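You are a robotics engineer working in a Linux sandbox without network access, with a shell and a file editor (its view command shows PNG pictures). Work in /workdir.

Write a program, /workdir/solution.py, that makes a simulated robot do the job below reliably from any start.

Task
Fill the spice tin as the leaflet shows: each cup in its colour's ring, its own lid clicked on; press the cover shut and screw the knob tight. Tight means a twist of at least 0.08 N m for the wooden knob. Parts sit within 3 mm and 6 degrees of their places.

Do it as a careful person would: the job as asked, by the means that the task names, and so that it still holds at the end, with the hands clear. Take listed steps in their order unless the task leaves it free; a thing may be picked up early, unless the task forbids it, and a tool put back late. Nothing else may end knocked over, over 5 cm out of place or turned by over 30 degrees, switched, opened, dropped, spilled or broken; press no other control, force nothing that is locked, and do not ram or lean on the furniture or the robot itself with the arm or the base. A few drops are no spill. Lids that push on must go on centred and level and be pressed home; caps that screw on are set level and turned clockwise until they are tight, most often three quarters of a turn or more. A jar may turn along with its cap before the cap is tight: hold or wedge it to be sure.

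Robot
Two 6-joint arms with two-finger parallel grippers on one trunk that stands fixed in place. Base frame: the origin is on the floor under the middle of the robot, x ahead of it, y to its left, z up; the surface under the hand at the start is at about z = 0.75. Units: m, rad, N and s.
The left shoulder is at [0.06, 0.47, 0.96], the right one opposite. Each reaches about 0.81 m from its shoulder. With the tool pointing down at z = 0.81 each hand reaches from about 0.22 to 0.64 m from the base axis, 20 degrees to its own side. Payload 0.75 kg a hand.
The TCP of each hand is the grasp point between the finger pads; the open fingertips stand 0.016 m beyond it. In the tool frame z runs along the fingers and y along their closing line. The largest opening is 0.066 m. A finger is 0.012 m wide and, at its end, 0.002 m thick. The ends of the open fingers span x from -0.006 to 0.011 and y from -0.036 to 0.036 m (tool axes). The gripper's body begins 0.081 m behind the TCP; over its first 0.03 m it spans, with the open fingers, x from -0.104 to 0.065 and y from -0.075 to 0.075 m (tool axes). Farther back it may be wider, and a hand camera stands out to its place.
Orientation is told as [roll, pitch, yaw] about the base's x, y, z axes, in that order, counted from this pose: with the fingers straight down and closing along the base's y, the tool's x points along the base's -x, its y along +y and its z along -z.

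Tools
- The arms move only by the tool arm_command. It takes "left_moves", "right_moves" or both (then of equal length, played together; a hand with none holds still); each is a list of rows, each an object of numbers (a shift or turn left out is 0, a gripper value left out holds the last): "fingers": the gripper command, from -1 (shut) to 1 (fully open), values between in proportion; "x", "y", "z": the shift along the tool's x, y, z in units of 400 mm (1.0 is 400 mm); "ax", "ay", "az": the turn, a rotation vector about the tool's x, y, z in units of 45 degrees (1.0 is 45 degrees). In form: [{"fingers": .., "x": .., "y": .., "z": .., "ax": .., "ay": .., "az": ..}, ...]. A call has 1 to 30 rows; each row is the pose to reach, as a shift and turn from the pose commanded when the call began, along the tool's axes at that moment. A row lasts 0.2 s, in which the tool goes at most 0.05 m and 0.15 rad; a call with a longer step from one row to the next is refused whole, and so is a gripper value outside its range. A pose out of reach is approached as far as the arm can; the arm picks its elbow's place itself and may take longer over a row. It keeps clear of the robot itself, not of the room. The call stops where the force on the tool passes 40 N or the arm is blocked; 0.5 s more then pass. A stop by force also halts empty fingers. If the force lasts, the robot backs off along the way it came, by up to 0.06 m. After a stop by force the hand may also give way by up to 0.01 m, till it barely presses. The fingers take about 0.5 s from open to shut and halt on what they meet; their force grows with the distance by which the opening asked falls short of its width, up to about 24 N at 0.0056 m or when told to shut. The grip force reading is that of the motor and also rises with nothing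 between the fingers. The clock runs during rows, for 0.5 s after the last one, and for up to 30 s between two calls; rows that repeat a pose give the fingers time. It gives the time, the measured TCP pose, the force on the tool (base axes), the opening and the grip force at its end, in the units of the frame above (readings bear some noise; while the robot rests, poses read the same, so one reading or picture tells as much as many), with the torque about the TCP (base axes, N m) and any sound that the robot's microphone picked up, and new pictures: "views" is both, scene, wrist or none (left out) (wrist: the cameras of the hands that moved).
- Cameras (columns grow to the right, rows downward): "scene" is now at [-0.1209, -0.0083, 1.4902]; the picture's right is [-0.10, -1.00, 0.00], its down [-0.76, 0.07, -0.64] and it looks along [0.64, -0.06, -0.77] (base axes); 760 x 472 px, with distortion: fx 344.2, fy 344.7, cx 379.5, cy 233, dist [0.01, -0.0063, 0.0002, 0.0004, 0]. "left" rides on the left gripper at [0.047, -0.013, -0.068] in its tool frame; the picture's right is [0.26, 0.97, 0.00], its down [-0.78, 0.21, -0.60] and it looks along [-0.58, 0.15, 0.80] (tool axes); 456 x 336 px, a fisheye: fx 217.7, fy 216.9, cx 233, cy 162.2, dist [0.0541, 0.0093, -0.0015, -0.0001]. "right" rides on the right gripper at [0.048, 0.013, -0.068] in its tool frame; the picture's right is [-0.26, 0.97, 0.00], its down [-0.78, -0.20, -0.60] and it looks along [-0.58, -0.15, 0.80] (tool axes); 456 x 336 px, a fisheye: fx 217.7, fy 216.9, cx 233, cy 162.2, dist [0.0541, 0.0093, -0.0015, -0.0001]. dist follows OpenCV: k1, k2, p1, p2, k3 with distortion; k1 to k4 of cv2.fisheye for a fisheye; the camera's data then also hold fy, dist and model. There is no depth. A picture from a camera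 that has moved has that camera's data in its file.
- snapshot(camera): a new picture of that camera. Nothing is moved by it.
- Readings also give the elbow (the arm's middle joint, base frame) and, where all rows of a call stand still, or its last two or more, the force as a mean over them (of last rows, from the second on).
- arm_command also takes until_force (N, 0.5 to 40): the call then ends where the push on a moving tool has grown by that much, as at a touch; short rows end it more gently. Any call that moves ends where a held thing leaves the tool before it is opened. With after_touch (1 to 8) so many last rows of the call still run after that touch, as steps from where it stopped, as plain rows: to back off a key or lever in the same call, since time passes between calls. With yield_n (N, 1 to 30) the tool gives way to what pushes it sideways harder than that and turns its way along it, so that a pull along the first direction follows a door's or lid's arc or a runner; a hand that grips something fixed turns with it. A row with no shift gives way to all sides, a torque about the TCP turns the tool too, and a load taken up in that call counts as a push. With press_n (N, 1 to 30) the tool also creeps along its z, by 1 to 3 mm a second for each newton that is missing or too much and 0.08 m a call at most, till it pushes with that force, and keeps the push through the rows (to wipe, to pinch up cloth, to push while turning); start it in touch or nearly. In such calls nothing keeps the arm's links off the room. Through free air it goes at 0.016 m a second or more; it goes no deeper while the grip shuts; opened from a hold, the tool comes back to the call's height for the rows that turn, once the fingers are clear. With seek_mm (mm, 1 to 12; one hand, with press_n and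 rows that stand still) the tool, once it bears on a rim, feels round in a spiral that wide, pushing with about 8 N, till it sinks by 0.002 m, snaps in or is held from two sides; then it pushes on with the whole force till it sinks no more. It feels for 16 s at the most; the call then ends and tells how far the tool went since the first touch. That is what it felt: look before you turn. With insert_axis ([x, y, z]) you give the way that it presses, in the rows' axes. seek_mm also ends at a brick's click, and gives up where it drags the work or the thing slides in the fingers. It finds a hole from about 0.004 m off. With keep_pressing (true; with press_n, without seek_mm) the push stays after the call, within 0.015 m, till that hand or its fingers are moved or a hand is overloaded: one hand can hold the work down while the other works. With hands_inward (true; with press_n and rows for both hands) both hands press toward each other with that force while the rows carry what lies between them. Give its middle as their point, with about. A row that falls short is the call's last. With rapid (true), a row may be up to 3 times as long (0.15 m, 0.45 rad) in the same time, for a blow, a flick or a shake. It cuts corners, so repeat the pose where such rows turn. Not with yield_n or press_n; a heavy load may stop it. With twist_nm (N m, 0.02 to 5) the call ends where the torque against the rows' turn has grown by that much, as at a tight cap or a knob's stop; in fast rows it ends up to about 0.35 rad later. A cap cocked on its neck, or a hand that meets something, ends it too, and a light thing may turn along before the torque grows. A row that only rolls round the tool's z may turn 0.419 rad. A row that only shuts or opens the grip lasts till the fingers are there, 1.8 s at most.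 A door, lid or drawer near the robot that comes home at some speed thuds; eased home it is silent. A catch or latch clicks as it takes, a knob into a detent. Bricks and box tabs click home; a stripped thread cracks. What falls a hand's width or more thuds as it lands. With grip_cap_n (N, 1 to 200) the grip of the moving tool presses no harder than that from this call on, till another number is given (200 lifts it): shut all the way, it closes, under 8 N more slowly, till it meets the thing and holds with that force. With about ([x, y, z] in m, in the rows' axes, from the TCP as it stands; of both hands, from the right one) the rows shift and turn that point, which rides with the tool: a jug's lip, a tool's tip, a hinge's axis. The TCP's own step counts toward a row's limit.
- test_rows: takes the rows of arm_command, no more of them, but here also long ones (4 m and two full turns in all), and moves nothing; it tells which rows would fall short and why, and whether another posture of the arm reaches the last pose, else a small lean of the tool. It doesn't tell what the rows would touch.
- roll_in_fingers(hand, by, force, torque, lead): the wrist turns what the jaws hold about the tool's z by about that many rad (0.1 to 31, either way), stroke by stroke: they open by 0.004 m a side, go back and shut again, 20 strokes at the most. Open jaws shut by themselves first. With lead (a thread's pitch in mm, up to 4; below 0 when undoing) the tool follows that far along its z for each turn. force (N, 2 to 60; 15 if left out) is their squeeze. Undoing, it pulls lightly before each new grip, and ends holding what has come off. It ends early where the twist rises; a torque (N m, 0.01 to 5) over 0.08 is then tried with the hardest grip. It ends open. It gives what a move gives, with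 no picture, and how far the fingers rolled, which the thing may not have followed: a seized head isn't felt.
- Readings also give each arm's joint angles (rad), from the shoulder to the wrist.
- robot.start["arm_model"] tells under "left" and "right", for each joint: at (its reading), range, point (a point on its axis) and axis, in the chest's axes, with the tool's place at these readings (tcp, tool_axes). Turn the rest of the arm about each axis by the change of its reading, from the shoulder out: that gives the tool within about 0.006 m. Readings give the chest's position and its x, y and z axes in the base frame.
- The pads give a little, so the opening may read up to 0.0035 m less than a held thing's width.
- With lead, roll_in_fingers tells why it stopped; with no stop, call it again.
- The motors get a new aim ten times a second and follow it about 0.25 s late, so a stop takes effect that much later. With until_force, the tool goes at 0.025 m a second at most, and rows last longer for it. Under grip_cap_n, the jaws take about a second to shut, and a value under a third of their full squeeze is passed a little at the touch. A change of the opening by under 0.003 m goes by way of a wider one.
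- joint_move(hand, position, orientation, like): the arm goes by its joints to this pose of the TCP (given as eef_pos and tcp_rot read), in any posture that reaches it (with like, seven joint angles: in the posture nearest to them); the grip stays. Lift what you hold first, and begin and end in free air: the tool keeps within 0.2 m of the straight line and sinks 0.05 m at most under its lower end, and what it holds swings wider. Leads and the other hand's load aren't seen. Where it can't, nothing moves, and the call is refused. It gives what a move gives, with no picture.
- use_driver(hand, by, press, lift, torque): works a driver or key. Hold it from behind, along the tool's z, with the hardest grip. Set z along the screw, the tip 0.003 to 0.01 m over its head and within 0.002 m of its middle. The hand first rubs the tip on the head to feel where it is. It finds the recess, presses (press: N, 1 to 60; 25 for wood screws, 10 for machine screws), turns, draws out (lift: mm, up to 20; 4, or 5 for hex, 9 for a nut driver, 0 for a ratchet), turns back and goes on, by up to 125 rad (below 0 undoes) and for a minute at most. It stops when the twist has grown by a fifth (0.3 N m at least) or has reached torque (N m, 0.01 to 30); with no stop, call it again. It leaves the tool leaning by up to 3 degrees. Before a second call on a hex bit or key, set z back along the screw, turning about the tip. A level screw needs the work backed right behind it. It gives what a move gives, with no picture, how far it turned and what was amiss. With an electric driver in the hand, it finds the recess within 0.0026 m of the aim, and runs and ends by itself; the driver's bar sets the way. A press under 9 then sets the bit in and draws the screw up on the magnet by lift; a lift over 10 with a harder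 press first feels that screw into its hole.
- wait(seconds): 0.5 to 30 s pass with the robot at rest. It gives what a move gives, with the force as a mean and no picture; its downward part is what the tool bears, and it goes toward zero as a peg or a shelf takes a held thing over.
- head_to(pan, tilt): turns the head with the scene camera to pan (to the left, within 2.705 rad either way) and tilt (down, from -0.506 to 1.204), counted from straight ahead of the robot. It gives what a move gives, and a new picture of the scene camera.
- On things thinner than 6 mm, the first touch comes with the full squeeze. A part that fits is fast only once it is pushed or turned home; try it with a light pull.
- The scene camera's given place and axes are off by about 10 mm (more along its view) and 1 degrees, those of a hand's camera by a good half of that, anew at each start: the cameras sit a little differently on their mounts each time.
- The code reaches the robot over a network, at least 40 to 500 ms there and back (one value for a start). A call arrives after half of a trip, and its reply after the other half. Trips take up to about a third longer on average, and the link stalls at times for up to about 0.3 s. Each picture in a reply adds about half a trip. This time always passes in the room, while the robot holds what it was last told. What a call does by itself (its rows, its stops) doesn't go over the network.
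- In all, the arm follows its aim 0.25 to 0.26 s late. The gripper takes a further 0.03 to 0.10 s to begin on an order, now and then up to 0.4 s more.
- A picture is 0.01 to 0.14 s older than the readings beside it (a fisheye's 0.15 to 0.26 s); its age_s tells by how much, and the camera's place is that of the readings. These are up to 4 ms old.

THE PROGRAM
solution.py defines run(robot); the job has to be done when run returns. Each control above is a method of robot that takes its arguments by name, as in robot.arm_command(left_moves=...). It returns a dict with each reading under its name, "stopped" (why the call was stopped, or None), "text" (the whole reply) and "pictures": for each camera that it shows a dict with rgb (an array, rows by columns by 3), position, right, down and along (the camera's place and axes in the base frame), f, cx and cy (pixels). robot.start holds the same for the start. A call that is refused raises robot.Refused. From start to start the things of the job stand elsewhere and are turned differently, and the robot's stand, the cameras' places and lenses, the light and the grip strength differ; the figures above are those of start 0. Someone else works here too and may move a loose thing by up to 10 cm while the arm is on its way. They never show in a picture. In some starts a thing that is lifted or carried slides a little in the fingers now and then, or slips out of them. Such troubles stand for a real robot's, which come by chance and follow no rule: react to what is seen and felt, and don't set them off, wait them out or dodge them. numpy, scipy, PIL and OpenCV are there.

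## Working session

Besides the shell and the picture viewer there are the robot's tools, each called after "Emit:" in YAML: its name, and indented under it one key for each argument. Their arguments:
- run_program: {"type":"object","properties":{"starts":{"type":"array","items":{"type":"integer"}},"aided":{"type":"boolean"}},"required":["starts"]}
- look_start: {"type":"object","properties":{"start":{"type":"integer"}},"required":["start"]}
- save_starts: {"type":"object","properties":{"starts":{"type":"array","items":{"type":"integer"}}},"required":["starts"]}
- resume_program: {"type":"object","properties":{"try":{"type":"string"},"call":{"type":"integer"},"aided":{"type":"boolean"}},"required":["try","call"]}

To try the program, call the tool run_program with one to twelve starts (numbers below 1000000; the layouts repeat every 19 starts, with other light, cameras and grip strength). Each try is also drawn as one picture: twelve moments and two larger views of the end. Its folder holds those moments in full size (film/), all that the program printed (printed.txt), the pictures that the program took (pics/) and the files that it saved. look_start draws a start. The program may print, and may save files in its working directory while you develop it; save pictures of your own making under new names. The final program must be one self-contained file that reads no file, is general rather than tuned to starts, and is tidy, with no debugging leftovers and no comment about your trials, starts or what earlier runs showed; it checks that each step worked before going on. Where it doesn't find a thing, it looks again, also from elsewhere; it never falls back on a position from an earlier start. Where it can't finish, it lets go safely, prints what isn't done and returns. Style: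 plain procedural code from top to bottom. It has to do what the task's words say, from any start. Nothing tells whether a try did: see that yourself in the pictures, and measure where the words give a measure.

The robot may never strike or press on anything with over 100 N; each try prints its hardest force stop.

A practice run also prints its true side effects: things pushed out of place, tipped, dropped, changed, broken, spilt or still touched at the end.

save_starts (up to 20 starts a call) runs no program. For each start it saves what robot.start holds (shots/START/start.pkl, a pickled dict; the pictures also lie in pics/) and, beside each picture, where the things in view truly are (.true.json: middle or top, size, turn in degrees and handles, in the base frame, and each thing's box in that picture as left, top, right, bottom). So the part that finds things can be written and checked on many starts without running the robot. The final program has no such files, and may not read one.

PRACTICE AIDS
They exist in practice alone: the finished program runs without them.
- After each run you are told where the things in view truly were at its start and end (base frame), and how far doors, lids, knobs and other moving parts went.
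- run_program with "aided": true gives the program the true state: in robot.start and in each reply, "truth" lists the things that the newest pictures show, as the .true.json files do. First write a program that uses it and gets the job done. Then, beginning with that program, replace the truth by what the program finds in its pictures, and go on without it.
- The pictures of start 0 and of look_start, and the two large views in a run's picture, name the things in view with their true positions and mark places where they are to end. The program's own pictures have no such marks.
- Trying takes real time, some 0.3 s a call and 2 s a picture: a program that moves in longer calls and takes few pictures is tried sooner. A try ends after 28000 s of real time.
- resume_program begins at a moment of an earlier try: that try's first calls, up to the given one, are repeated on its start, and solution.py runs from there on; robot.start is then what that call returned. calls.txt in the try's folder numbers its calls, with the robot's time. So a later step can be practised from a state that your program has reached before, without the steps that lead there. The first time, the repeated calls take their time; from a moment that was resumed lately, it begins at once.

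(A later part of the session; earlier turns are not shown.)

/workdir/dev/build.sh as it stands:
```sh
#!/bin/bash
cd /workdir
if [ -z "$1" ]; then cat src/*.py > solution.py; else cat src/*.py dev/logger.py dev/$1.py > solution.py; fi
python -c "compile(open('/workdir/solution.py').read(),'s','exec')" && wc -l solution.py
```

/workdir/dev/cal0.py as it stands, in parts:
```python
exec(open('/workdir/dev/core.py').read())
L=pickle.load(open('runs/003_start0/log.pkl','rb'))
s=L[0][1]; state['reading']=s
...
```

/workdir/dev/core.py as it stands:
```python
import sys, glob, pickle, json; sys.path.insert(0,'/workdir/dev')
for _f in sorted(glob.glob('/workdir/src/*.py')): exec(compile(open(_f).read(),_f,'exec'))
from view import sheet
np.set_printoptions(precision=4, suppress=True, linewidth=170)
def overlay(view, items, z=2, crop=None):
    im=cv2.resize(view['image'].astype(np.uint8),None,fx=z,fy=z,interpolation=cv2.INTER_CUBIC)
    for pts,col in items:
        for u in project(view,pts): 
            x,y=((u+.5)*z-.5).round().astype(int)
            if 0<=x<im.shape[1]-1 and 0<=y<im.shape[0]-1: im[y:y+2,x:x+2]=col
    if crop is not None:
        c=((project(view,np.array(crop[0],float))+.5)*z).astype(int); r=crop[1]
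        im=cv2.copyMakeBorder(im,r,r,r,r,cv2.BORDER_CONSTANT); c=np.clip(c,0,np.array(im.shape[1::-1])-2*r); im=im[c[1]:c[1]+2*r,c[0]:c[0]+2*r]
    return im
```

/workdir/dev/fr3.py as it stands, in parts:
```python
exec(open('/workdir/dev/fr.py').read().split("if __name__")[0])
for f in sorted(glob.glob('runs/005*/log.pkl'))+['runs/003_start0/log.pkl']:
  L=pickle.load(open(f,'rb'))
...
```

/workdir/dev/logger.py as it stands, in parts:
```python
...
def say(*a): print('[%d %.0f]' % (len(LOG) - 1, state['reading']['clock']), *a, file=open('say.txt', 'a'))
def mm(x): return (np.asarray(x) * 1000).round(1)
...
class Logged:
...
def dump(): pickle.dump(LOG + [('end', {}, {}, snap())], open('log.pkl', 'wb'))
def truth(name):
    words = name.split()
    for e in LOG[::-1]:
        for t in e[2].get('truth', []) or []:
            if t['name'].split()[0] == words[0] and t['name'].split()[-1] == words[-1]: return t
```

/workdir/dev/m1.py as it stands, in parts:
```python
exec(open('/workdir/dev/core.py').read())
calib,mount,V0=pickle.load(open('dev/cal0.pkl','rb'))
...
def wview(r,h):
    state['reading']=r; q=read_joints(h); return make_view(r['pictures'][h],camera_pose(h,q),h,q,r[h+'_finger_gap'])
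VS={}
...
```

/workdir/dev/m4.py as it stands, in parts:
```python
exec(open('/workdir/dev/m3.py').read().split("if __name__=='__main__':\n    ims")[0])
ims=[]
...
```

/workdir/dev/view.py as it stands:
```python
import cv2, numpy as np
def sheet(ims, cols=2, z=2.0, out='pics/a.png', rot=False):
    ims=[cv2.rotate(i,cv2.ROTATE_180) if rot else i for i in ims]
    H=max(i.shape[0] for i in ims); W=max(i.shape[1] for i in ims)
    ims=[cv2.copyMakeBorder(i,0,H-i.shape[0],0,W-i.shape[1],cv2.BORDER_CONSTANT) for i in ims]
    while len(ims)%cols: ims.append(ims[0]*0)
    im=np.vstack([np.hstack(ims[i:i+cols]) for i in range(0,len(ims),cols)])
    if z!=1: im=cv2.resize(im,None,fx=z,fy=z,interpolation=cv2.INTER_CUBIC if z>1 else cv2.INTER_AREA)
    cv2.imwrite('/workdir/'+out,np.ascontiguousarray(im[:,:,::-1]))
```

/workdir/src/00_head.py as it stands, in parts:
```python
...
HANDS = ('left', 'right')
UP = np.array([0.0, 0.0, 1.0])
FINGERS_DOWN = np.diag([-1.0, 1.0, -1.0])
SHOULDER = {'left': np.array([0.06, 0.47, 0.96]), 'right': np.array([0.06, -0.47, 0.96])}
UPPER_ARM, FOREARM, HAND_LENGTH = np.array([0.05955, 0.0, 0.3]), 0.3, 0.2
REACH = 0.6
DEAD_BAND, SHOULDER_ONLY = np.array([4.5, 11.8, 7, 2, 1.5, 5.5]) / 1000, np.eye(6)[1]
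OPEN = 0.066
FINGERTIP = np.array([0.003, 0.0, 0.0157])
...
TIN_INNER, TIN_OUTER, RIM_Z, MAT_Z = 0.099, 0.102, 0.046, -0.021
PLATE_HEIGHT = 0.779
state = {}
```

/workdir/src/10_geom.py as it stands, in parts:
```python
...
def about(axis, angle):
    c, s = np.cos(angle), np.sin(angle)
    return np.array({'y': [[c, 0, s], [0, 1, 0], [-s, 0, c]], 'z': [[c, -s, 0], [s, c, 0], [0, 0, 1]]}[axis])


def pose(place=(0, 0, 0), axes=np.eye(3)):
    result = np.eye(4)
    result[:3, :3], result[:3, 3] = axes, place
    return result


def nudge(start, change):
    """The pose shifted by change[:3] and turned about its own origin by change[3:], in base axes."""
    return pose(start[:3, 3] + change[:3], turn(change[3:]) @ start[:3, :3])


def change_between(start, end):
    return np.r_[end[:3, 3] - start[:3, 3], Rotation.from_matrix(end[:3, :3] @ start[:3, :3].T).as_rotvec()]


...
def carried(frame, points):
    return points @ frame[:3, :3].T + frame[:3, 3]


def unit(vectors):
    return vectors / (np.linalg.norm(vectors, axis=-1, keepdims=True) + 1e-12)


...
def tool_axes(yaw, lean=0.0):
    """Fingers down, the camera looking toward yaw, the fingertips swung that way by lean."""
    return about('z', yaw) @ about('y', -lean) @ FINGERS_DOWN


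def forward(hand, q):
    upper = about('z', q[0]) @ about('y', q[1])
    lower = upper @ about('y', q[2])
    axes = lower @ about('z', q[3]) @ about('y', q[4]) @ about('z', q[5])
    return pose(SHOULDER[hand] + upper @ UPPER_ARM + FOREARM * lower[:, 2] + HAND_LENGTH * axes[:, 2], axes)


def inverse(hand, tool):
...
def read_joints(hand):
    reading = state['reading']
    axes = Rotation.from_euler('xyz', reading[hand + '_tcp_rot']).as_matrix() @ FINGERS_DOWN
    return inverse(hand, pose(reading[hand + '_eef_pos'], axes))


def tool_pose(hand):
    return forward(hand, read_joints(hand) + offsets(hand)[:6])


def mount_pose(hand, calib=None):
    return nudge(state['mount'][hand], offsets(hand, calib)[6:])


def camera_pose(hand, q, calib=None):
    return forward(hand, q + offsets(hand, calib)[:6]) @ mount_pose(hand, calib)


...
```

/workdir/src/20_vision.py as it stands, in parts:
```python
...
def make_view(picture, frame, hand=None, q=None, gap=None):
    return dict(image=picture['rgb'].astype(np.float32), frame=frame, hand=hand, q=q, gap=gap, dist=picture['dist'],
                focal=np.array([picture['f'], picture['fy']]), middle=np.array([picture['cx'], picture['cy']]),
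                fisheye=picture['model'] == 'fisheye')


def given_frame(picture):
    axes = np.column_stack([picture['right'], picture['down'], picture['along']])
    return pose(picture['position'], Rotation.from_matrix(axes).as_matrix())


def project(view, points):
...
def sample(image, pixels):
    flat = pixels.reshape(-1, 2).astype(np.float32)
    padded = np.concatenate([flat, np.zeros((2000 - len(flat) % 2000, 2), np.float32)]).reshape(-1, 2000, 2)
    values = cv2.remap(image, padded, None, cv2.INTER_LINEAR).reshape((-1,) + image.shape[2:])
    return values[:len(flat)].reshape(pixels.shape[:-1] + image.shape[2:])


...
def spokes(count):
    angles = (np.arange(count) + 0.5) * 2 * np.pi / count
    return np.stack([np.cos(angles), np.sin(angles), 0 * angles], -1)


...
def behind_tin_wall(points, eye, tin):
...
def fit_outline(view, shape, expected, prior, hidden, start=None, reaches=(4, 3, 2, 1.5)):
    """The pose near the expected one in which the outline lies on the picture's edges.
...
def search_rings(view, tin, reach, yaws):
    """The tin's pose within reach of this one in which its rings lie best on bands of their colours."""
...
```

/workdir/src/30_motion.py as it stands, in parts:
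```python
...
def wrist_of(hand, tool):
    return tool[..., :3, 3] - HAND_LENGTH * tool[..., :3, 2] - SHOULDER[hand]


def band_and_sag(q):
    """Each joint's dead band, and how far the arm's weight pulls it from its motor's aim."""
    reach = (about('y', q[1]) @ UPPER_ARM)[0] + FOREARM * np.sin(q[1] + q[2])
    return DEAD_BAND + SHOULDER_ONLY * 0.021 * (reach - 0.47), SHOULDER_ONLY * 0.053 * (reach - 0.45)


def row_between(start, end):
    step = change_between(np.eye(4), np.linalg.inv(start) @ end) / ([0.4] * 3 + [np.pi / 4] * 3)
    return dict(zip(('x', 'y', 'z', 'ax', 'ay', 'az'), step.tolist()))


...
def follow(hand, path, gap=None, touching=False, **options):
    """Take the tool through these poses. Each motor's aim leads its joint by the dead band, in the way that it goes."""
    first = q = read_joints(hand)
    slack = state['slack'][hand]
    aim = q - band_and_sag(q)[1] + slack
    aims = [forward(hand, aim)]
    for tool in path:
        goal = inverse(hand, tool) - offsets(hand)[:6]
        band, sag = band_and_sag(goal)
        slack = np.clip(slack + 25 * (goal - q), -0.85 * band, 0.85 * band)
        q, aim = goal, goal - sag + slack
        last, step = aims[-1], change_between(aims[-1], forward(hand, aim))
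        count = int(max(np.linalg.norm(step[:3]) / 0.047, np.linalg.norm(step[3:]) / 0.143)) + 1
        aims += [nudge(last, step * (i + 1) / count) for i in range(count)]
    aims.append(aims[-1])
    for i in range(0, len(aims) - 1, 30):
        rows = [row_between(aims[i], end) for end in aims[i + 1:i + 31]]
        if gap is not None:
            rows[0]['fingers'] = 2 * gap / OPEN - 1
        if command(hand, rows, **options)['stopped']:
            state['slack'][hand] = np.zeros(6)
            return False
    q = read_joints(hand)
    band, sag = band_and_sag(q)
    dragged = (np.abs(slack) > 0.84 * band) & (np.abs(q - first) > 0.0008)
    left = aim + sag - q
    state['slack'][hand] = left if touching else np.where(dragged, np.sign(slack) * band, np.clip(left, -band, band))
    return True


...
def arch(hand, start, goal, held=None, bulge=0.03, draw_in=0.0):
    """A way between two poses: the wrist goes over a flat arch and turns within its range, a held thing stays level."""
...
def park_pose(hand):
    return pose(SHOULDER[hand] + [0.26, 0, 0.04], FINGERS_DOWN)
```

```bash
cd /workdir; cat > dev/sv.py <<'EOF'
exec(open('/workdir/dev/core.py').read())
def load_survey(i):
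    L=pickle.load(open(glob.glob('/workdir/runs/00[78]_start%d/log.pkl'%i)[0],'rb'))
    r=L[-2][2]; p=r['pictures']['scene']
    T={}
    for t in json.load(open('/workdir/shots/%d/pics/000_scene.true.json'%i))['things']+r.get('truth',[]): T[t['name'].split()[0]+' '+t['name'].split()[-1]]=t
    return make_view(p,given_frame(p)),T,L
def topview(v,x0,x1,y0,y1,z,res):
    P=np.stack(np.meshgrid(np.arange(x1,x0,-res),np.arange(y1,y0,-res),[z],indexing='ij'),-1)[:,:,0]
    return sample(v['image'],project(v,P)).astype(np.uint8)
if __name__=='__main__':
    ims=[]
    for i in (1,2,3,6,8,10,11,12,14,15,17,18):
        v,T,L=load_survey(i); im=topview(v,0.15,0.85,-0.75,0.6,0.76,0.003).copy(); cv2.putText(im,str(i),(5,20),0,.7,(255,0,255),2); ims.append(im)
    sheet(ims,3,1)
EOF
python dev/sv.py; cat runs/007_start3/say.txt runs/008_start15/say.txt
```

```text
[1 4] left [-1.6 -0.1 -7.2 -4.  24.   1. ]
[2 8] right [-1.5  1.3 -6.2  2.  21.   2. ]
[3 8]    ! snapshot None taken
[3 8] ['stopped', 'text', 'taken', 'truth', 'pictures']
[1 4] left [-1.4 -0.5 -7.  -3.  24.   0. ]
[2 8] right [-1.7 -0.8 -5.5 -2.  23.   0. ]
[3 8]    ! snapshot None taken
[3 8] ['stopped', 'text', 'taken', 'truth', 'pictures']
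```

View /workdir/pics/a.png

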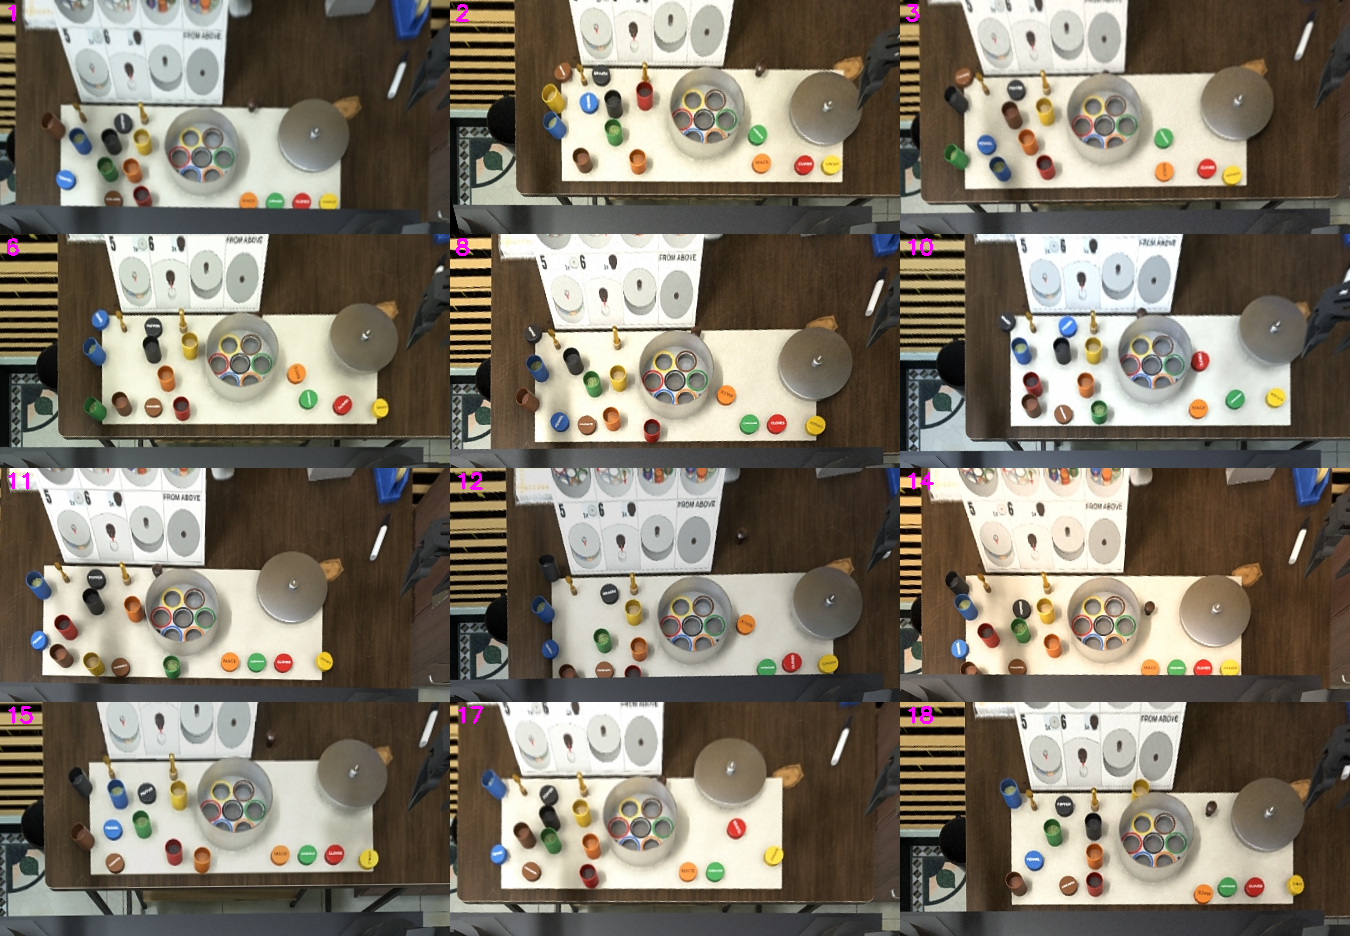

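```bash
cd /workdir; cat > dev/e6.py <<'EOF'
def look(hand):
    picture = state['robot'].snapshot(camera=hand)['pictures'][hand]
    q = read_joints(hand)
    return make_view(picture, camera_pose(hand, q), hand, q, state['reading'][hand + '_finger_gap'])
def viewing(hand, target, yaw, lean, distance):
    axes = tool_axes(yaw, lean); m = mount_pose(hand)
    return pose(target - axes @ (m[:3, 3] + distance * unit(np.array([-0.40, 0, 0.9]) - [0, 10 * m[1, 3], 0])), axes)
def run(robot):
    robot = Logged(robot)
    state.update(robot=robot, reading=robot.start, calib=np.zeros(28), slack={h: np.zeros(6) for h in HANDS})
    state['mount']={h:np.linalg.inv(tool_pose(h))@given_frame(robot.start['pictures'][h]) for h in HANDS}
    t = np.array(truth('brass pestle')['centre']) - [0.12, 0.17, 0.008]
    def go(h, goal, pic=True):
        if np.linalg.norm(wrist_of(h, goal)) > REACH: say('skip', goal[:3, 3]); return
        follow(h, arch(h, tool_pose(h), goal))
        say(h, goal[:3, 3], mm(change_between(goal, tool_pose(h))), mm(read_joints(h) - inverse(h, goal)))
        if pic: look(h)
    for h in HANDS: go(h, park_pose(h), False)
    for h, s in (('right', 1), ('left', -1)):
        b = np.arctan2(*(t - SHOULDER[h])[1::-1])
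        for yaw, lean, d in ((b, 0.2, 0.26), (b + 0.9, 0.1, 0.24), (b - 0.7, 0.2, 0.24)):
            go(h, viewing(h, t, yaw, lean, d))
        if h == 'right':
            go(h, viewing(h, t + [0.14, -0.03, -0.02], 0.9, 0.1, 0.28))
            go(h, viewing(h, t + [0.2, -0.12, -0.02], 0.6, 0.3, 0.24))
        for x, yaw in ((0.3, 1.9), (0.22, 1.57), (0.15, 1.2)):
            go(h, pose([x, -s * 0.1, 0.97], tool_axes(s * yaw, 0)))
        go(h, park_pose(h), False)
    dump()
EOF
dev/build.sh e6
```

```text
588 solution.py
```

Emit:
run_program:
  starts: [12,15,6]
  aided: true

```text
start 12: the program ran to its end; ended at 64 s after 30 calls; force stops 0; side effects: none; picture: runs/009_start12/film.png
truly, at the start (base frame, m): green spice cup middle [0.31, 0.15, 0.779], turned -90.0 degrees; brown spice cup middle [0.211, 0.25, 0.779], turned 171.0 degrees; yellow spice cup middle [0.39, 0.06, 0.779], turned -90.0 degrees; red spice cup middle [0.205, 0.062, 0.779], turned 110.0 degrees; blue spice cup middle [0.407, 0.327, 0.776], turned -114.0 degrees; orange spice cup middle [0.283, 0.045, 0.779], turned 119.0 degrees; black spice cup middle [0.527, 0.307, 0.776], turned -130.0 degrees; brass spice spoon middle [0.47, 0.24, 0.786], turned -90.0 degrees; brass pestle middle [0.47, 0.06, 0.787], turned -90.0 degrees; green cup lid middle [0.23, -0.33, 0.764], turned -90.0 degrees; brown cup lid middle [0.23, 0.15, 0.764], turned -90.0 degrees; yellow cup lid middle [0.24, -0.509, 0.764], turned -81.0 degrees; red cup lid middle [0.246, -0.404, 0.764], turned 3.0 degrees; blue cup lid middle [0.298, 0.313, 0.763], turned 33.0 degrees; orange cup lid middle [0.36, -0.269, 0.764], turned 63.0 degrees; black cup lid middle [0.459, 0.133,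 0.764], turned 103.0 degrees
truly, at the end (base frame, m): green spice cup middle [0.31, 0.15, 0.779], turned -90.0 degrees; brown spice cup middle [0.211, 0.25, 0.779], turned 171.0 degrees; yellow spice cup middle [0.39, 0.06, 0.779], turned -90.0 degrees; red spice cup middle [0.205, 0.062, 0.779], turned 110.0 degrees; blue spice cup middle [0.407, 0.327, 0.776], turned -114.0 degrees; orange spice cup middle [0.283, 0.045, 0.779], turned 119.0 degrees; black spice cup middle [0.527, 0.307, 0.776], turned -130.0 degrees; brass spice spoon middle [0.47, 0.24, 0.786], turned -90.0 degrees; brass pestle middle [0.47, 0.06, 0.787], turned -90.0 degrees; green cup lid middle [0.23, -0.33, 0.764], turned -90.0 degrees; brown cup lid middle [0.23, 0.15, 0.764], turned -90.0 degrees; yellow cup lid middle [0.24, -0.509, 0.764], turned -81.0 degrees; red cup lid middle [0.246, -0.404, 0.764], turned 3.0 degrees; blue cup lid middle [0.298, 0.313, 0.763], turned 33.0 degrees; orange cup lid middle [0.36, -0.269, 0.764], turned 63.0 degrees; black cup lid middle [0.459, 0.133, 0.764], turned 103.0 degrees

start 15: the program ran to its end; ended at 58 s after 26 calls; force stops 0; side effects: none; picture: runs/009_start15/film.png
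truly, at the start (base frame, m): green spice cup middle [0.46, 0.15, 0.779], turned -90.0 degrees; brown spice cup middle [0.429, 0.322, 0.776], turned -108.0 degrees; yellow spice cup middle [0.542, 0.044, 0.779], turned 3.0 degrees; red spice cup middle [0.38, 0.06, 0.779], turned -90.0 degrees; blue spice cup middle [0.547, 0.218, 0.779], turned -2.0 degrees; orange spice cup middle [0.357, -0.02, 0.779], turned 87.0 degrees; black spice cup middle [0.586, 0.326, 0.776], turned -13.0 degrees; brass spice spoon middle [0.62, 0.24, 0.786], turned -90.0 degrees; brass pestle middle [0.62, 0.06, 0.787], turned -90.0 degrees; green cup lid middle [0.38, -0.33, 0.764], turned -90.0 degrees; brown cup lid middle [0.362, 0.235, 0.764], turned 128.0 degrees; yellow cup lid middle [0.365, -0.51, 0.764], turned -4.0 degrees; red cup lid middle [0.38, -0.41, 0.764], turned -90.0 degrees; blue cup lid middle [0.46, 0.24, 0.764], turned -90.0 degrees; orange cup lid middle [0.38, -0.25, 0.764], turned -90.0 degrees; black cup lid middle [0.565, 0.138, 0.764], turned -61.0 degrees
truly, at the end (base frame, m): green spice cup middle [0.46, 0.15, 0.779], turned -90.0 degrees; brown spice cup middle [0.429, 0.322, 0.776], turned -108.0 degrees; yellow spice cup middle [0.542, 0.044, 0.779], turned 3.0 degrees; red spice cup middle [0.38, 0.06, 0.779], turned -90.0 degrees; blue spice cup middle [0.547, 0.218, 0.779], turned -2.0 degrees; orange spice cup middle [0.357, -0.02, 0.779], turned 87.0 degrees; black spice cup middle [0.586, 0.326, 0.776], turned -13.0 degrees; brass spice spoon middle [0.62, 0.24, 0.786], turned -90.0 degrees; brass pestle middle [0.62, 0.06, 0.787], turned -90.0 degrees; green cup lid middle [0.38, -0.33, 0.764], turned -90.0 degrees; brown cup lid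 middle [0.362, 0.235, 0.764], turned 128.0 degrees; yellow cup lid middle [0.365, -0.51, 0.764], turned -4.0 degrees; red cup lid middle [0.38, -0.41, 0.764], turned -90.0 degrees; blue cup lid middle [0.46, 0.24, 0.764], turned -90.0 degrees; orange cup lid middle [0.38, -0.25, 0.764], turned -90.0 degrees; black cup lid middle [0.565, 0.138, 0.764], turned -61.0 degrees

start 6: the program ran to its end; ended at 60 s after 28 calls; force stops 0; side effects: none; picture: runs/009_start6/film.png
truly, at the start (base frame, m): green spice cup middle [0.317, 0.32, 0.777], turned 145.0 degrees; brown spice cup middle [0.33, 0.24, 0.779], turned -90.0 degrees; yellow spice cup middle [0.5, 0.038, 0.779], turned -156.0 degrees; red spice cup middle [0.316, 0.062, 0.779], turned -84.0 degrees; blue spice cup middle [0.487, 0.322, 0.776], turned -164.0 degrees; orange spice cup middle [0.405, 0.107, 0.779], turned -24.0 degrees; black spice cup middle [0.49, 0.15, 0.779], turned -90.0 degrees; brass spice spoon middle [0.57, 0.24, 0.786], turned -90.0 degrees; brass pestle middle [0.57, 0.06, 0.787], turned -90.0 degrees; green cup lid middle [0.354, -0.318, 0.764], turned 9.0 degrees; brown cup lid middle [0.33, 0.15, 0.764], turned -90.0 degrees; yellow cup lid middle [0.327, -0.535, 0.763], turned -75.0 degrees; red cup lid middle [0.336, -0.421, 0.764], turned -47.0 degrees; blue cup lid middle [0.596, 0.312, 0.762], turned -148.0 degrees; orange cup lid middle [0.431, -0.282, 0.764], turned 17.0 degrees; black cup lid middle [0.57, 0.15, 0.764], turned -90.0 degrees
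truly, at the end (base frame, m): green spice cup middle [0.317, 0.32, 0.777], turned 145.0 degrees; brown spice cup middle [0.33, 0.24, 0.779], turned -90.0 degrees; yellow spice cup middle [0.5, 0.038, 0.779], turned -156.0 degrees; red spice cup middle [0.316, 0.062, 0.779], turned -84.0 degrees; blue spice cup middle [0.487, 0.322, 0.776], turned -164.0 degrees; orange spice cup middle [0.405, 0.107, 0.779], turned -24.0 degrees; black spice cup middle [0.49, 0.15, 0.779], turned -90.0 degrees; brass spice spoon middle [0.57, 0.24, 0.786], turned -90.0 degrees; brass pestle middle [0.57, 0.06, 0.787], turned -90.0 degrees; green cup lid middle [0.354, -0.318, 0.764], turned 9.0 degrees; brown cup lid middle [0.33, 0.15, 0.764], turned -90.0 degrees; yellow cup lid middle [0.327, -0.535, 0.763], turned -75.0 degrees; red cup lid middle [0.336, -0.421, 0.764], turned -47.0 degrees; blue cup lid middle [0.596, 0.312, 0.762], turned -148.0 degrees; orange cup lid middle [0.431, -0.282, 0.764], turned 17.0 degrees; black cup lid middle [0.57, 0.15, 0.764], turned -90.0 degrees
```

```bash
cd /workdir; cat runs/009_start12/say.txt | grep -v snapshot | cut -c1-170; cat > dev/v1.py <<'EOF'
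exec(open('/workdir/dev/core.py').read())
def pics(run): 
    L=pickle.load(open('runs/%s/log.pkl'%run,'rb')); return [list(e[2]['pictures'].values())[0]['rgb'] for e in L if e[0]=='snapshot']
a=pics('009_start12'); b=pics('009_start15'); c=pics('009_start6')
sheet([a[4],b[3],c[2],a[5],a[6],a[7]],3,1,rot=True)
EOF
python dev/v1.py
```

```text
[1 5] left [0.32 0.47 1.  ] [ -1.6  -0.6  -6.6 -16.   17.    0.1] [  9.9  11.3  12.7 -16.2  -6.8  13.5]
[2 7] right [ 0.32 -0.47  1.  ] [-0.1 -0.1 -0.3  4.  -2.   0. ] [-3.5 -1.5  2.3  4.1 -2.8 -4.4]
[3 11] right [ 0.279  -0.1675  0.9327] [  1.1  -2.8  -5.2 -24.5  -1.7  -0.9] [  1.7  13.1   0.5 -19.8   5.6  11.4]
[5 15] right [ 0.3476 -0.1759  0.9236] [-0.1  0.4  0.9  2.9  0.7 -0.7] [-0.4 -1.5 -1.   2.8  1.  -0.7]
[7 21] right [ 0.2704 -0.1084  0.9165] [  1.1  -1.   -0.2  -2.3 -13.7   3.3] [  2.7  -2.8   6.8 -16.4  -6.7   7.8]
[9 26] right [ 0.4212 -0.1919  0.9381] [-0.7 -0.4 -0.3  9.  14.5 -3.3] [-6.9  1.5 -1.4 17.4  6.4 -8.5]
[11 28] right [ 0.4652 -0.2676  0.888 ] [-0.7  3.6  1.8  3.2  2.2  3.2] [ 6.7 -0.1 -6.8  3.3  7.3  2.4]
[13 32] right [ 0.3  -0.1   0.97] [  0.4  -2.9  -2.6 -13.5 -16.2  -0.9] [  5.2  -3.9  14.9 -21.4  -8.3  10.4]
[15 34] right [ 0.22 -0.1   0.97] [ 0.9 -0.6  0.  -0.   0.  -3. ] [-2.6 -0.6  0.9  0.  -0.2  0.4]
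[17 37] right [ 0.15 -0.1   0.97] [ 0.9  0.7 -1.6  0.1 -5.4  3. ] [ 0.9  3.4  1.1 -5.4 -5.8 -0.6]
[19 42] right [ 0.32 -0.47  1.  ] [-2.6  1.3 -5.3 28.  23.  -0.3] [-16.4  11.    8.7  28.2   3.8 -22.3]
[20 47] left [ 0.2899 -0.0388  0.9324] [  4.    1.2  -1.3  25.1 -28.1   0.3] [ -5.6  12.  -17.3  38.3  17.1 -11. ]
[21 47] skip [ 0.2825 -0.1154  0.9235]
[22 51] left [ 0.3499 -0.0287  0.9163] [ 0.5 -0.   0.1 -8.6  7.1 -1.9] [  4.7  -1.3   3.4 -11.9  -4.2   8.4]
[24 54] left [0.3  0.1  0.97] [-0.7  0.  -1.8  2.5  1.2  3. ] [-1.5  1.8  3.4  0.3 -2.4 -4.5]
[26 57] left [0.22 0.1  0.97] [-0.4  0.5  0.4  2.  -7.  -4. ] [-4.  -2.9  2.7  7.5 -0.7 -1.9]
[28 59] left [0.15 0.1  0.97] [ 3.2 -0.7 -0.2 -1.1 -2.6  3. ] [ 6.5  3.6 -4.1  2.3 -1.3  2.9]
[30 64] left [0.32 0.47 1.  ] [ -3.3  -1.5  -6.3 -26.   24.    0.3] [ 14.1  10.1  12.9 -26.3   1.4  19.7]
```

View /workdir/pics/a.png

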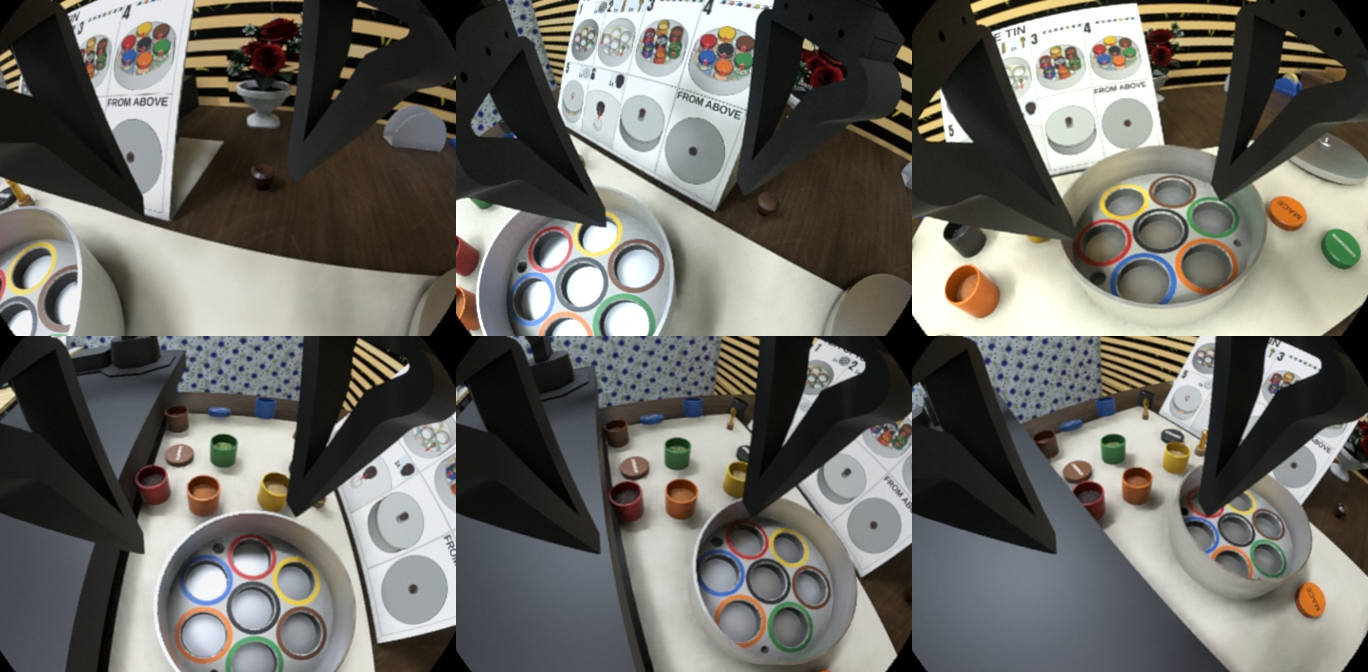

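```bash
cd /workdir; cat > dev/lag.py <<'EOF'
exec(open('/workdir/dev/core.py').read())
import sys
def rowpose(r): return nudge(np.eye(4),np.array([r.get(k,0) for k in ('x','y','z','ax','ay','az')])*([.4]*3+[np.pi/4]*3))
L=pickle.load(open('runs/%s/log.pkl'%sys.argv[1],'rb'))
for h in HANDS:
    state['reading']=L[0][2]; q0=read_joints(h); A=forward(h,q0)
    if len(sys.argv)>2: A=pose(A[:3,3]+[0,0,0.007],FINGERS_DOWN)
    qp=q0
    for i,e in enumerate(L[1:-1],1):
        if e[0]=='arm_command' and h+'_moves' in e[1]:
            rows=e[1][h+'_moves']; Ab=A@rowpose(rows[max(0,len(rows)-4)]); A=A@rowpose(rows[-1]); state['reading']=e[2]; q=read_joints(h); qa=inverse(h,A)
            print(h[0],i,len(rows),'lag',((qa-q+band_and_sag(q)[1])*1e3).round(0),'lastdir',((qa-inverse(h,Ab))*1e3).round(0),'est',(L[i+1][3]['slack'][h]*1e3).round(0))
EOF
python dev/lag.py 009_start12 1
```

```text
l 1 22 lag [  3. -15.   8.   1.  -7.  -1.] lastdir [105.  21.  22.  -1. -26.  67.] est [ 4.  7.  7.  2. -2.  6.]
l 20 23 lag [ -2.  -0. -11.  -1. -11.  -7.] lastdir [ -27.   99. -140.    2.   -5.   -1.] est [-4. 13. -7.  2. -2. -6.]
l 22 13 lag [  2.   0. -14.   2.  -3.  -3.] lastdir [ 18.  25.  -4. -24.  14. 107.] est [ 4. 13. -7. -2.  2.  6.]
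l 24 10 lag [ -7. -27.   2.   5.  -4.  -3.] lastdir [ -2. -60. 112.  27.   4.  10.] est [ -4. -11.   7.   2.   2.   6.]
l 26 9 lag [ -4. -19.  -2.  -2.  -7. -14.] lastdir [ -36.   -8.   72.    0.  -11. -101.] est [ -4. -10.   7.  -2.  -2.  -6.]
l 28 9 lag [-11.  -2.  -1.  -0.  -6. -18.] lastdir [ -35.   21.   56.   -1.   -4. -109.] est [-4. 10.  7. -2. -2. -6.]
l 30 20 lag [  0. -20.  -2.   1.  -7.  -4.] lastdir [103.  38. -16.  -1.   4.  11.] est [ 4.  7. -7. -2.  2.  6.]
r 2 7 lag [ -2. -26.  -1.   2.   0.  -3.] lastdir [ -2. -57. 170.   1. -42.  -2.] est [-4. -7.  7.  2. -2. -6.]
r 3 15 lag [  8. -16. -14.  -8.  -3.  12.] lastdir [ 65.  77. -32.  -3. -42.   7.] est [ 4.  9. -7. -2. -2.  6.]
r 5 16 lag [ -2. -15. -13.   1.   0.  -4.] lastdir [ -15.   30.  -13.   12.   18. -105.] est [-4. 10. -7.  2.  2. -6.]
r 7 27 lag [  7. -11.  -7.  -0.   6.   8.] lastdir [ 17.   9.   5. -14.  -5.  99.] est [ 4. 10.  7. -2. -2.  6.]
r 9 18 lag [  2. -12. -14.  -1.   1.   1.] lastdir [ -33.   26.  -21.   19.   13. -101.] est [-4. 11. -7.  2.  2. -6.]
r 11 8 lag [ -5. -15.   7.   3. -10.   5.] lastdir [ -51.   27.   90.    8. -107.   16.] est [-4. 10.  7.  2. -2.  6.]
r 13 13 lag [  6. -11. -17.   1.   1.  -4.] lastdir [ 58.  40. -57. -10.  76. -84.] est [ 4. 11. -7. -2.  2. -6.]
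r 15 9 lag [ 10. -29.  -4.  -1.  -3.   9.] lastdir [ 36.  -8.  71.   3. -10. 100.] est [  4. -10.   7.   2.  -2.   6.]
r 17 9 lag [ 10. -13.  -6.  -1.   2.  12.] lastdir [ 36.  21.  57.  -1.  -5. 110.] est [ 4. 10.  7.  2. -2.  6.]
r 19 20 lag [ -3. -17. -13.   4.  -1.  -5.] lastdir [-101.   39.  -17.    1.    5.  -10.] est [-4.  7. -7.  2.  2. -6.]
```

```bash
cd /workdir; cat > dev/lag2.py <<'EOF'
exec(open('/workdir/dev/core.py').read())
from scipy.optimize import least_squares
def rowpose(r): return nudge(np.eye(4),np.array([r.get(k,0) for k in ('x','y','z','ax','ay','az')])*([.4]*3+[np.pi/4]*3))
def rq(r,h): state['reading']=r; return read_joints(h)
D=[]
for f in sorted(glob.glob('runs/005*/log.pkl'))+['runs/003_start0/log.pkl']:
    L=pickle.load(open(f,'rb'))
    for h in HANDS:
        q0=rq(L[0][1],h); A0=forward(h,q0); seq=[]
        for i,(t,r,c) in enumerate(L):
            if t in('fr0','fr1','step') and not('003' in f and h=='left'): seq.append((np.linalg.inv(A0)@pose(*c[h]),rq(L[i-1][1],h),rq(r,h)))
        if seq: D.append((f,h,q0,seq))
def model(q,x):
    e=(about('y',q[1])@UPPER_ARM)[0]; f=FOREARM*np.sin(q[1]+q[2]); d=e+f; hand=(about('y',q[1]+q[2])@about('z',q[3])@about('y',q[4]))[0,2]
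    band=np.array([x[0],x[1]+x[6]*(d-.45),x[2],x[3],x[4],x[5]])/1e3
    sag=np.array([0,x[7]+x[8]*(d-.45)+x[9]*hand,x[10]+x[11]*hand,0,x[12]+x[13]*hand,0])/1e3
    return band,sag
def res(x,D,full=False):
    out=[]
    for k,(f,h,q0,seq) in enumerate(D):
        A=forward(h,q0-model(q0,x)[1]+x[14+6*k:20+6*k]/1e3)
        o=[]
        for rel,qp,q in seq:
            b,s=model(q,x); qa=inverse(h,A@rel)+s
            o.append(change_between(forward(h,q),forward(h,np.clip(qp,qa-b,qa+b)))*([1e3]*3+[200]*3))
        out.append(np.array(o))
    return out if full else np.r_[np.concatenate(out).ravel(),x[14:]*.5]
x0=np.r_[4.5,11.8,7,2,1.5,5.5,21,13,53,0,5,0,0,0,np.zeros(6*len(D))]
o=least_squares(res,x0,args=(D,),diff_step=1e-3,max_nfev=15)
print(o.x[:14].round(1)); print(o.x[14:].reshape(-1,6).round(1))
for e,d in zip(res(o.x,D,True),D): print(d[0],d[1],e.std(0).round(2), (Rotation.from_matrix(forward(d[1],d[2])[:3,:3]@FINGERS_DOWN).as_rotvec()*1e3).round(0))
EOF
python dev/lag2.py
```

```text
[ 4.  11.7  6.5  1.9  0.9  5.3 22.6 17.8 55.1  5.3  8.2 -1.8  1.2  8.2]
[[ 1.   3.9 -0.1 -1.3  0.8  0.6]
 [-0.3  2.   2.3  0.3 -0.7 -1.2]
 [-0.8  2.3  1.2 -0.8 -0.9  0.3]
 [ 0.1  3.8  0.1  1.   0.6 -0.4]
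 [ 0.3  3.3  1.6 -0.4 -0.2 -0.3]
 [-0.4  2.4  1.1  0.5 -1.1 -0.8]
 [-1.4  3.7  0.5  1.2 -0.  -0.7]]
runs/005_start0/log.pkl left [0.81 1.03 1.17 0.52 0.62 0.6 ] [16. 12. -3.]
runs/005_start0/log.pkl right [0.95 0.95 1.05 0.47 0.69 0.59] [-16.  12.   3.]
runs/005_start1/log.pkl left [0.89 1.07 1.33 0.52 0.7  0.58] [14. 17. -2.]
runs/005_start1/log.pkl right [0.91 0.94 1.27 0.54 0.68 0.6 ] [-17.  12.   5.]
runs/005_start2/log.pkl left [0.84 0.78 1.18 0.55 0.69 0.68] [17. 14. -5.]
runs/005_start2/log.pkl right [0.97 0.82 1.13 0.5  0.72 0.61] [-11.  16.   1.]
runs/003_start0/log.pkl right [0.4  0.57 0.65 0.21 0.18 0.14] [-16.  12.   3.]
```

```bash
cd /workdir; python - <<'EOF'
s=open('src/30_motion.py').read()
old=s[s.index("def band_and_sag"):s.index("def row_between")]
new='''def band_and_sag(q):
    """Each joint's dead band, and how far the arm's weight pulls it from its motor's aim."""
    reach = (about('y', q[1]) @ UPPER_ARM)[0] + FOREARM * np.sin(q[1] + q[2]) - 0.45
    lean = (about('y', q[1] + q[2]) @ about('z', q[3]) @ about('y', q[4]))[0, 2]
    return (np.array([4.2, 11.7 + 22 * reach, 6.7, 1.9, 1.2, 5.3]) / 1000,
            np.array([0, 16 + 55 * reach + 5 * lean, 7.5, 0, 1.2 + 8 * lean, 0]) / 1000)


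'''
s=s.replace(old,new)
s=s.replace("""    dragged = (np.abs(slack) > 0.84 * band) & (np.abs(q - first) > 0.0008)
    left = aim + sag - q
    state['slack'][hand] = left if touching else np.where(dragged, np.sign(slack) * band, np.clip(left, -band, band))
""","""    left = aim + sag - q
    dragged = (np.abs(slack) > 0.84 * band) & ((q - first) * np.sign(slack) > 0.0008) & (len(aims) < 7)
    state['slack'][hand] = left if touching else np.where(dragged, np.sign(slack) * band, np.clip(left, -band, band))
""")
open('src/30_motion.py','w').write(s)
s=open('src/00_head.py').read()
s=s.replace("DEAD_BAND, SHOULDER_ONLY = np.array([4.5, 11.8, 7, 2, 1.5, 5.5]) / 1000, np.eye(6)[1]\n","")
open('src/00_head.py','w').write(s)
EOF
cat > dev/col2.py <<'EOF'
exec(open('/workdir/dev/sv.py').read().split("if __name__")[0])
import time
F={}; SV=[]
for i in range(19):
    v,T,L=load_survey(i); t0=time.time()
    tin=search_rings(v,pose([0.42,-0.05,PLATE_HEIGHT]),0.3,np.radians([-4,0,4]))
    prior=np.diag([.004,.004,.012,.018,.018,.04])**2
    seen,post,share,n=fit_outline(v,rings_outline,tin,prior,lambda p,e:behind_tin_wall(p,e,tin),reaches=(1.5,1.5,1,1))
    true=pose(np.array(T['brass pestle']['centre'])-[.12,.17,.008])
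    errs=[]
    v0=dict(v); v['frame']=true@np.linalg.inv(seen)@v['frame']
    white=np.median(sample(v['image'],project(v,carried(true,0.135*spokes(60)+MAT_Z*UP))),0)
    print(i,'%.2f'%share,n,(change_between(true,seen)*1e3).round(0),white,'%.1f'%(time.time()-t0))
EOF
python dev/col2.py
```

```text
0 0.88 308 [ 7. 10.  2. 13. -6. -7.] [205.4844 194.9941 174.9688] 0.1
1 0.84 308 [12.  6.  5. 10. -9. -5.] [171.5371 174.2832 161.2124] 0.1
2 0.89 299 [ 21.   3.   7.   3. -24.  -4.] [237.6367 230.5547 201.7021] 0.1
3 0.84 286 [  4.  -2.   6.  -7. -13.   7.] [222.6177 213.9771 192.9927] 0.1
4 0.91 313 [ 17.   4.  11.   7. -22.  12.] [195.0898 186.2305 163.1592] 0.1
5 0.88 304 [  5. -12.   6.  -0. -13.  -6.] [231.7192 225.8682 200.0879] 0.1
6 0.87 298 [-2. -7. -2. -1. -4.  1.] [209.9668 209.3398 182.9863] 0.1
7 0.88 307 [  6.   1.  11.  -4. -26.   4.] [218.5898 228.8926 219.9785] 0.1
8 0.91 319 [ -8. -11.   6. -11.  -4.  -2.] [182.2285 171.9551 153.2402] 0.1
9 0.75 262 [ -2.  -1.   5.  -7. -24.   2.] [157.1094 153.1094 147.7363] 0.1
10 0.86 300 [-10.  10.   4.   2.  -4.   4.] [220.7515 225.5029 219.8623] 0.1
11 0.89 315 [-13.  10.   3.  10.   1. -13.] [171.854  170.6899 158.6113] 0.1
12 0.90 314 [ 10. -12.   6. -10.  -9.  10.] [168.543  162.8726 155.4385] 0.1
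13 0.87 314 [ -5.  -1.   2.   6.  -0. -18.] [224.7852 217.0977 187.7656] 0.1
14 0.90 329 [18.  0. -3.  3. -4. -1.] [212.2549 188.1494 166.1689] 0.1
15 0.87 291 [  4.  16.   5.   1. -17.   9.] [184.3799 186.0986 169.9902] 0.1
16 0.87 317 [-3.  5.  7.  0. -7.  5.] [222.9912 218.1621 204.5933] 0.1
17 0.86 297 [  5. -11.   5.  -3.  -8.  -4.] [201.645  186.752  168.9546] 0.1
18 0.90 308 [  9.   5.   7.  -1. -14.   2.] [206.3398 196.519  176.1621] 0.1
```

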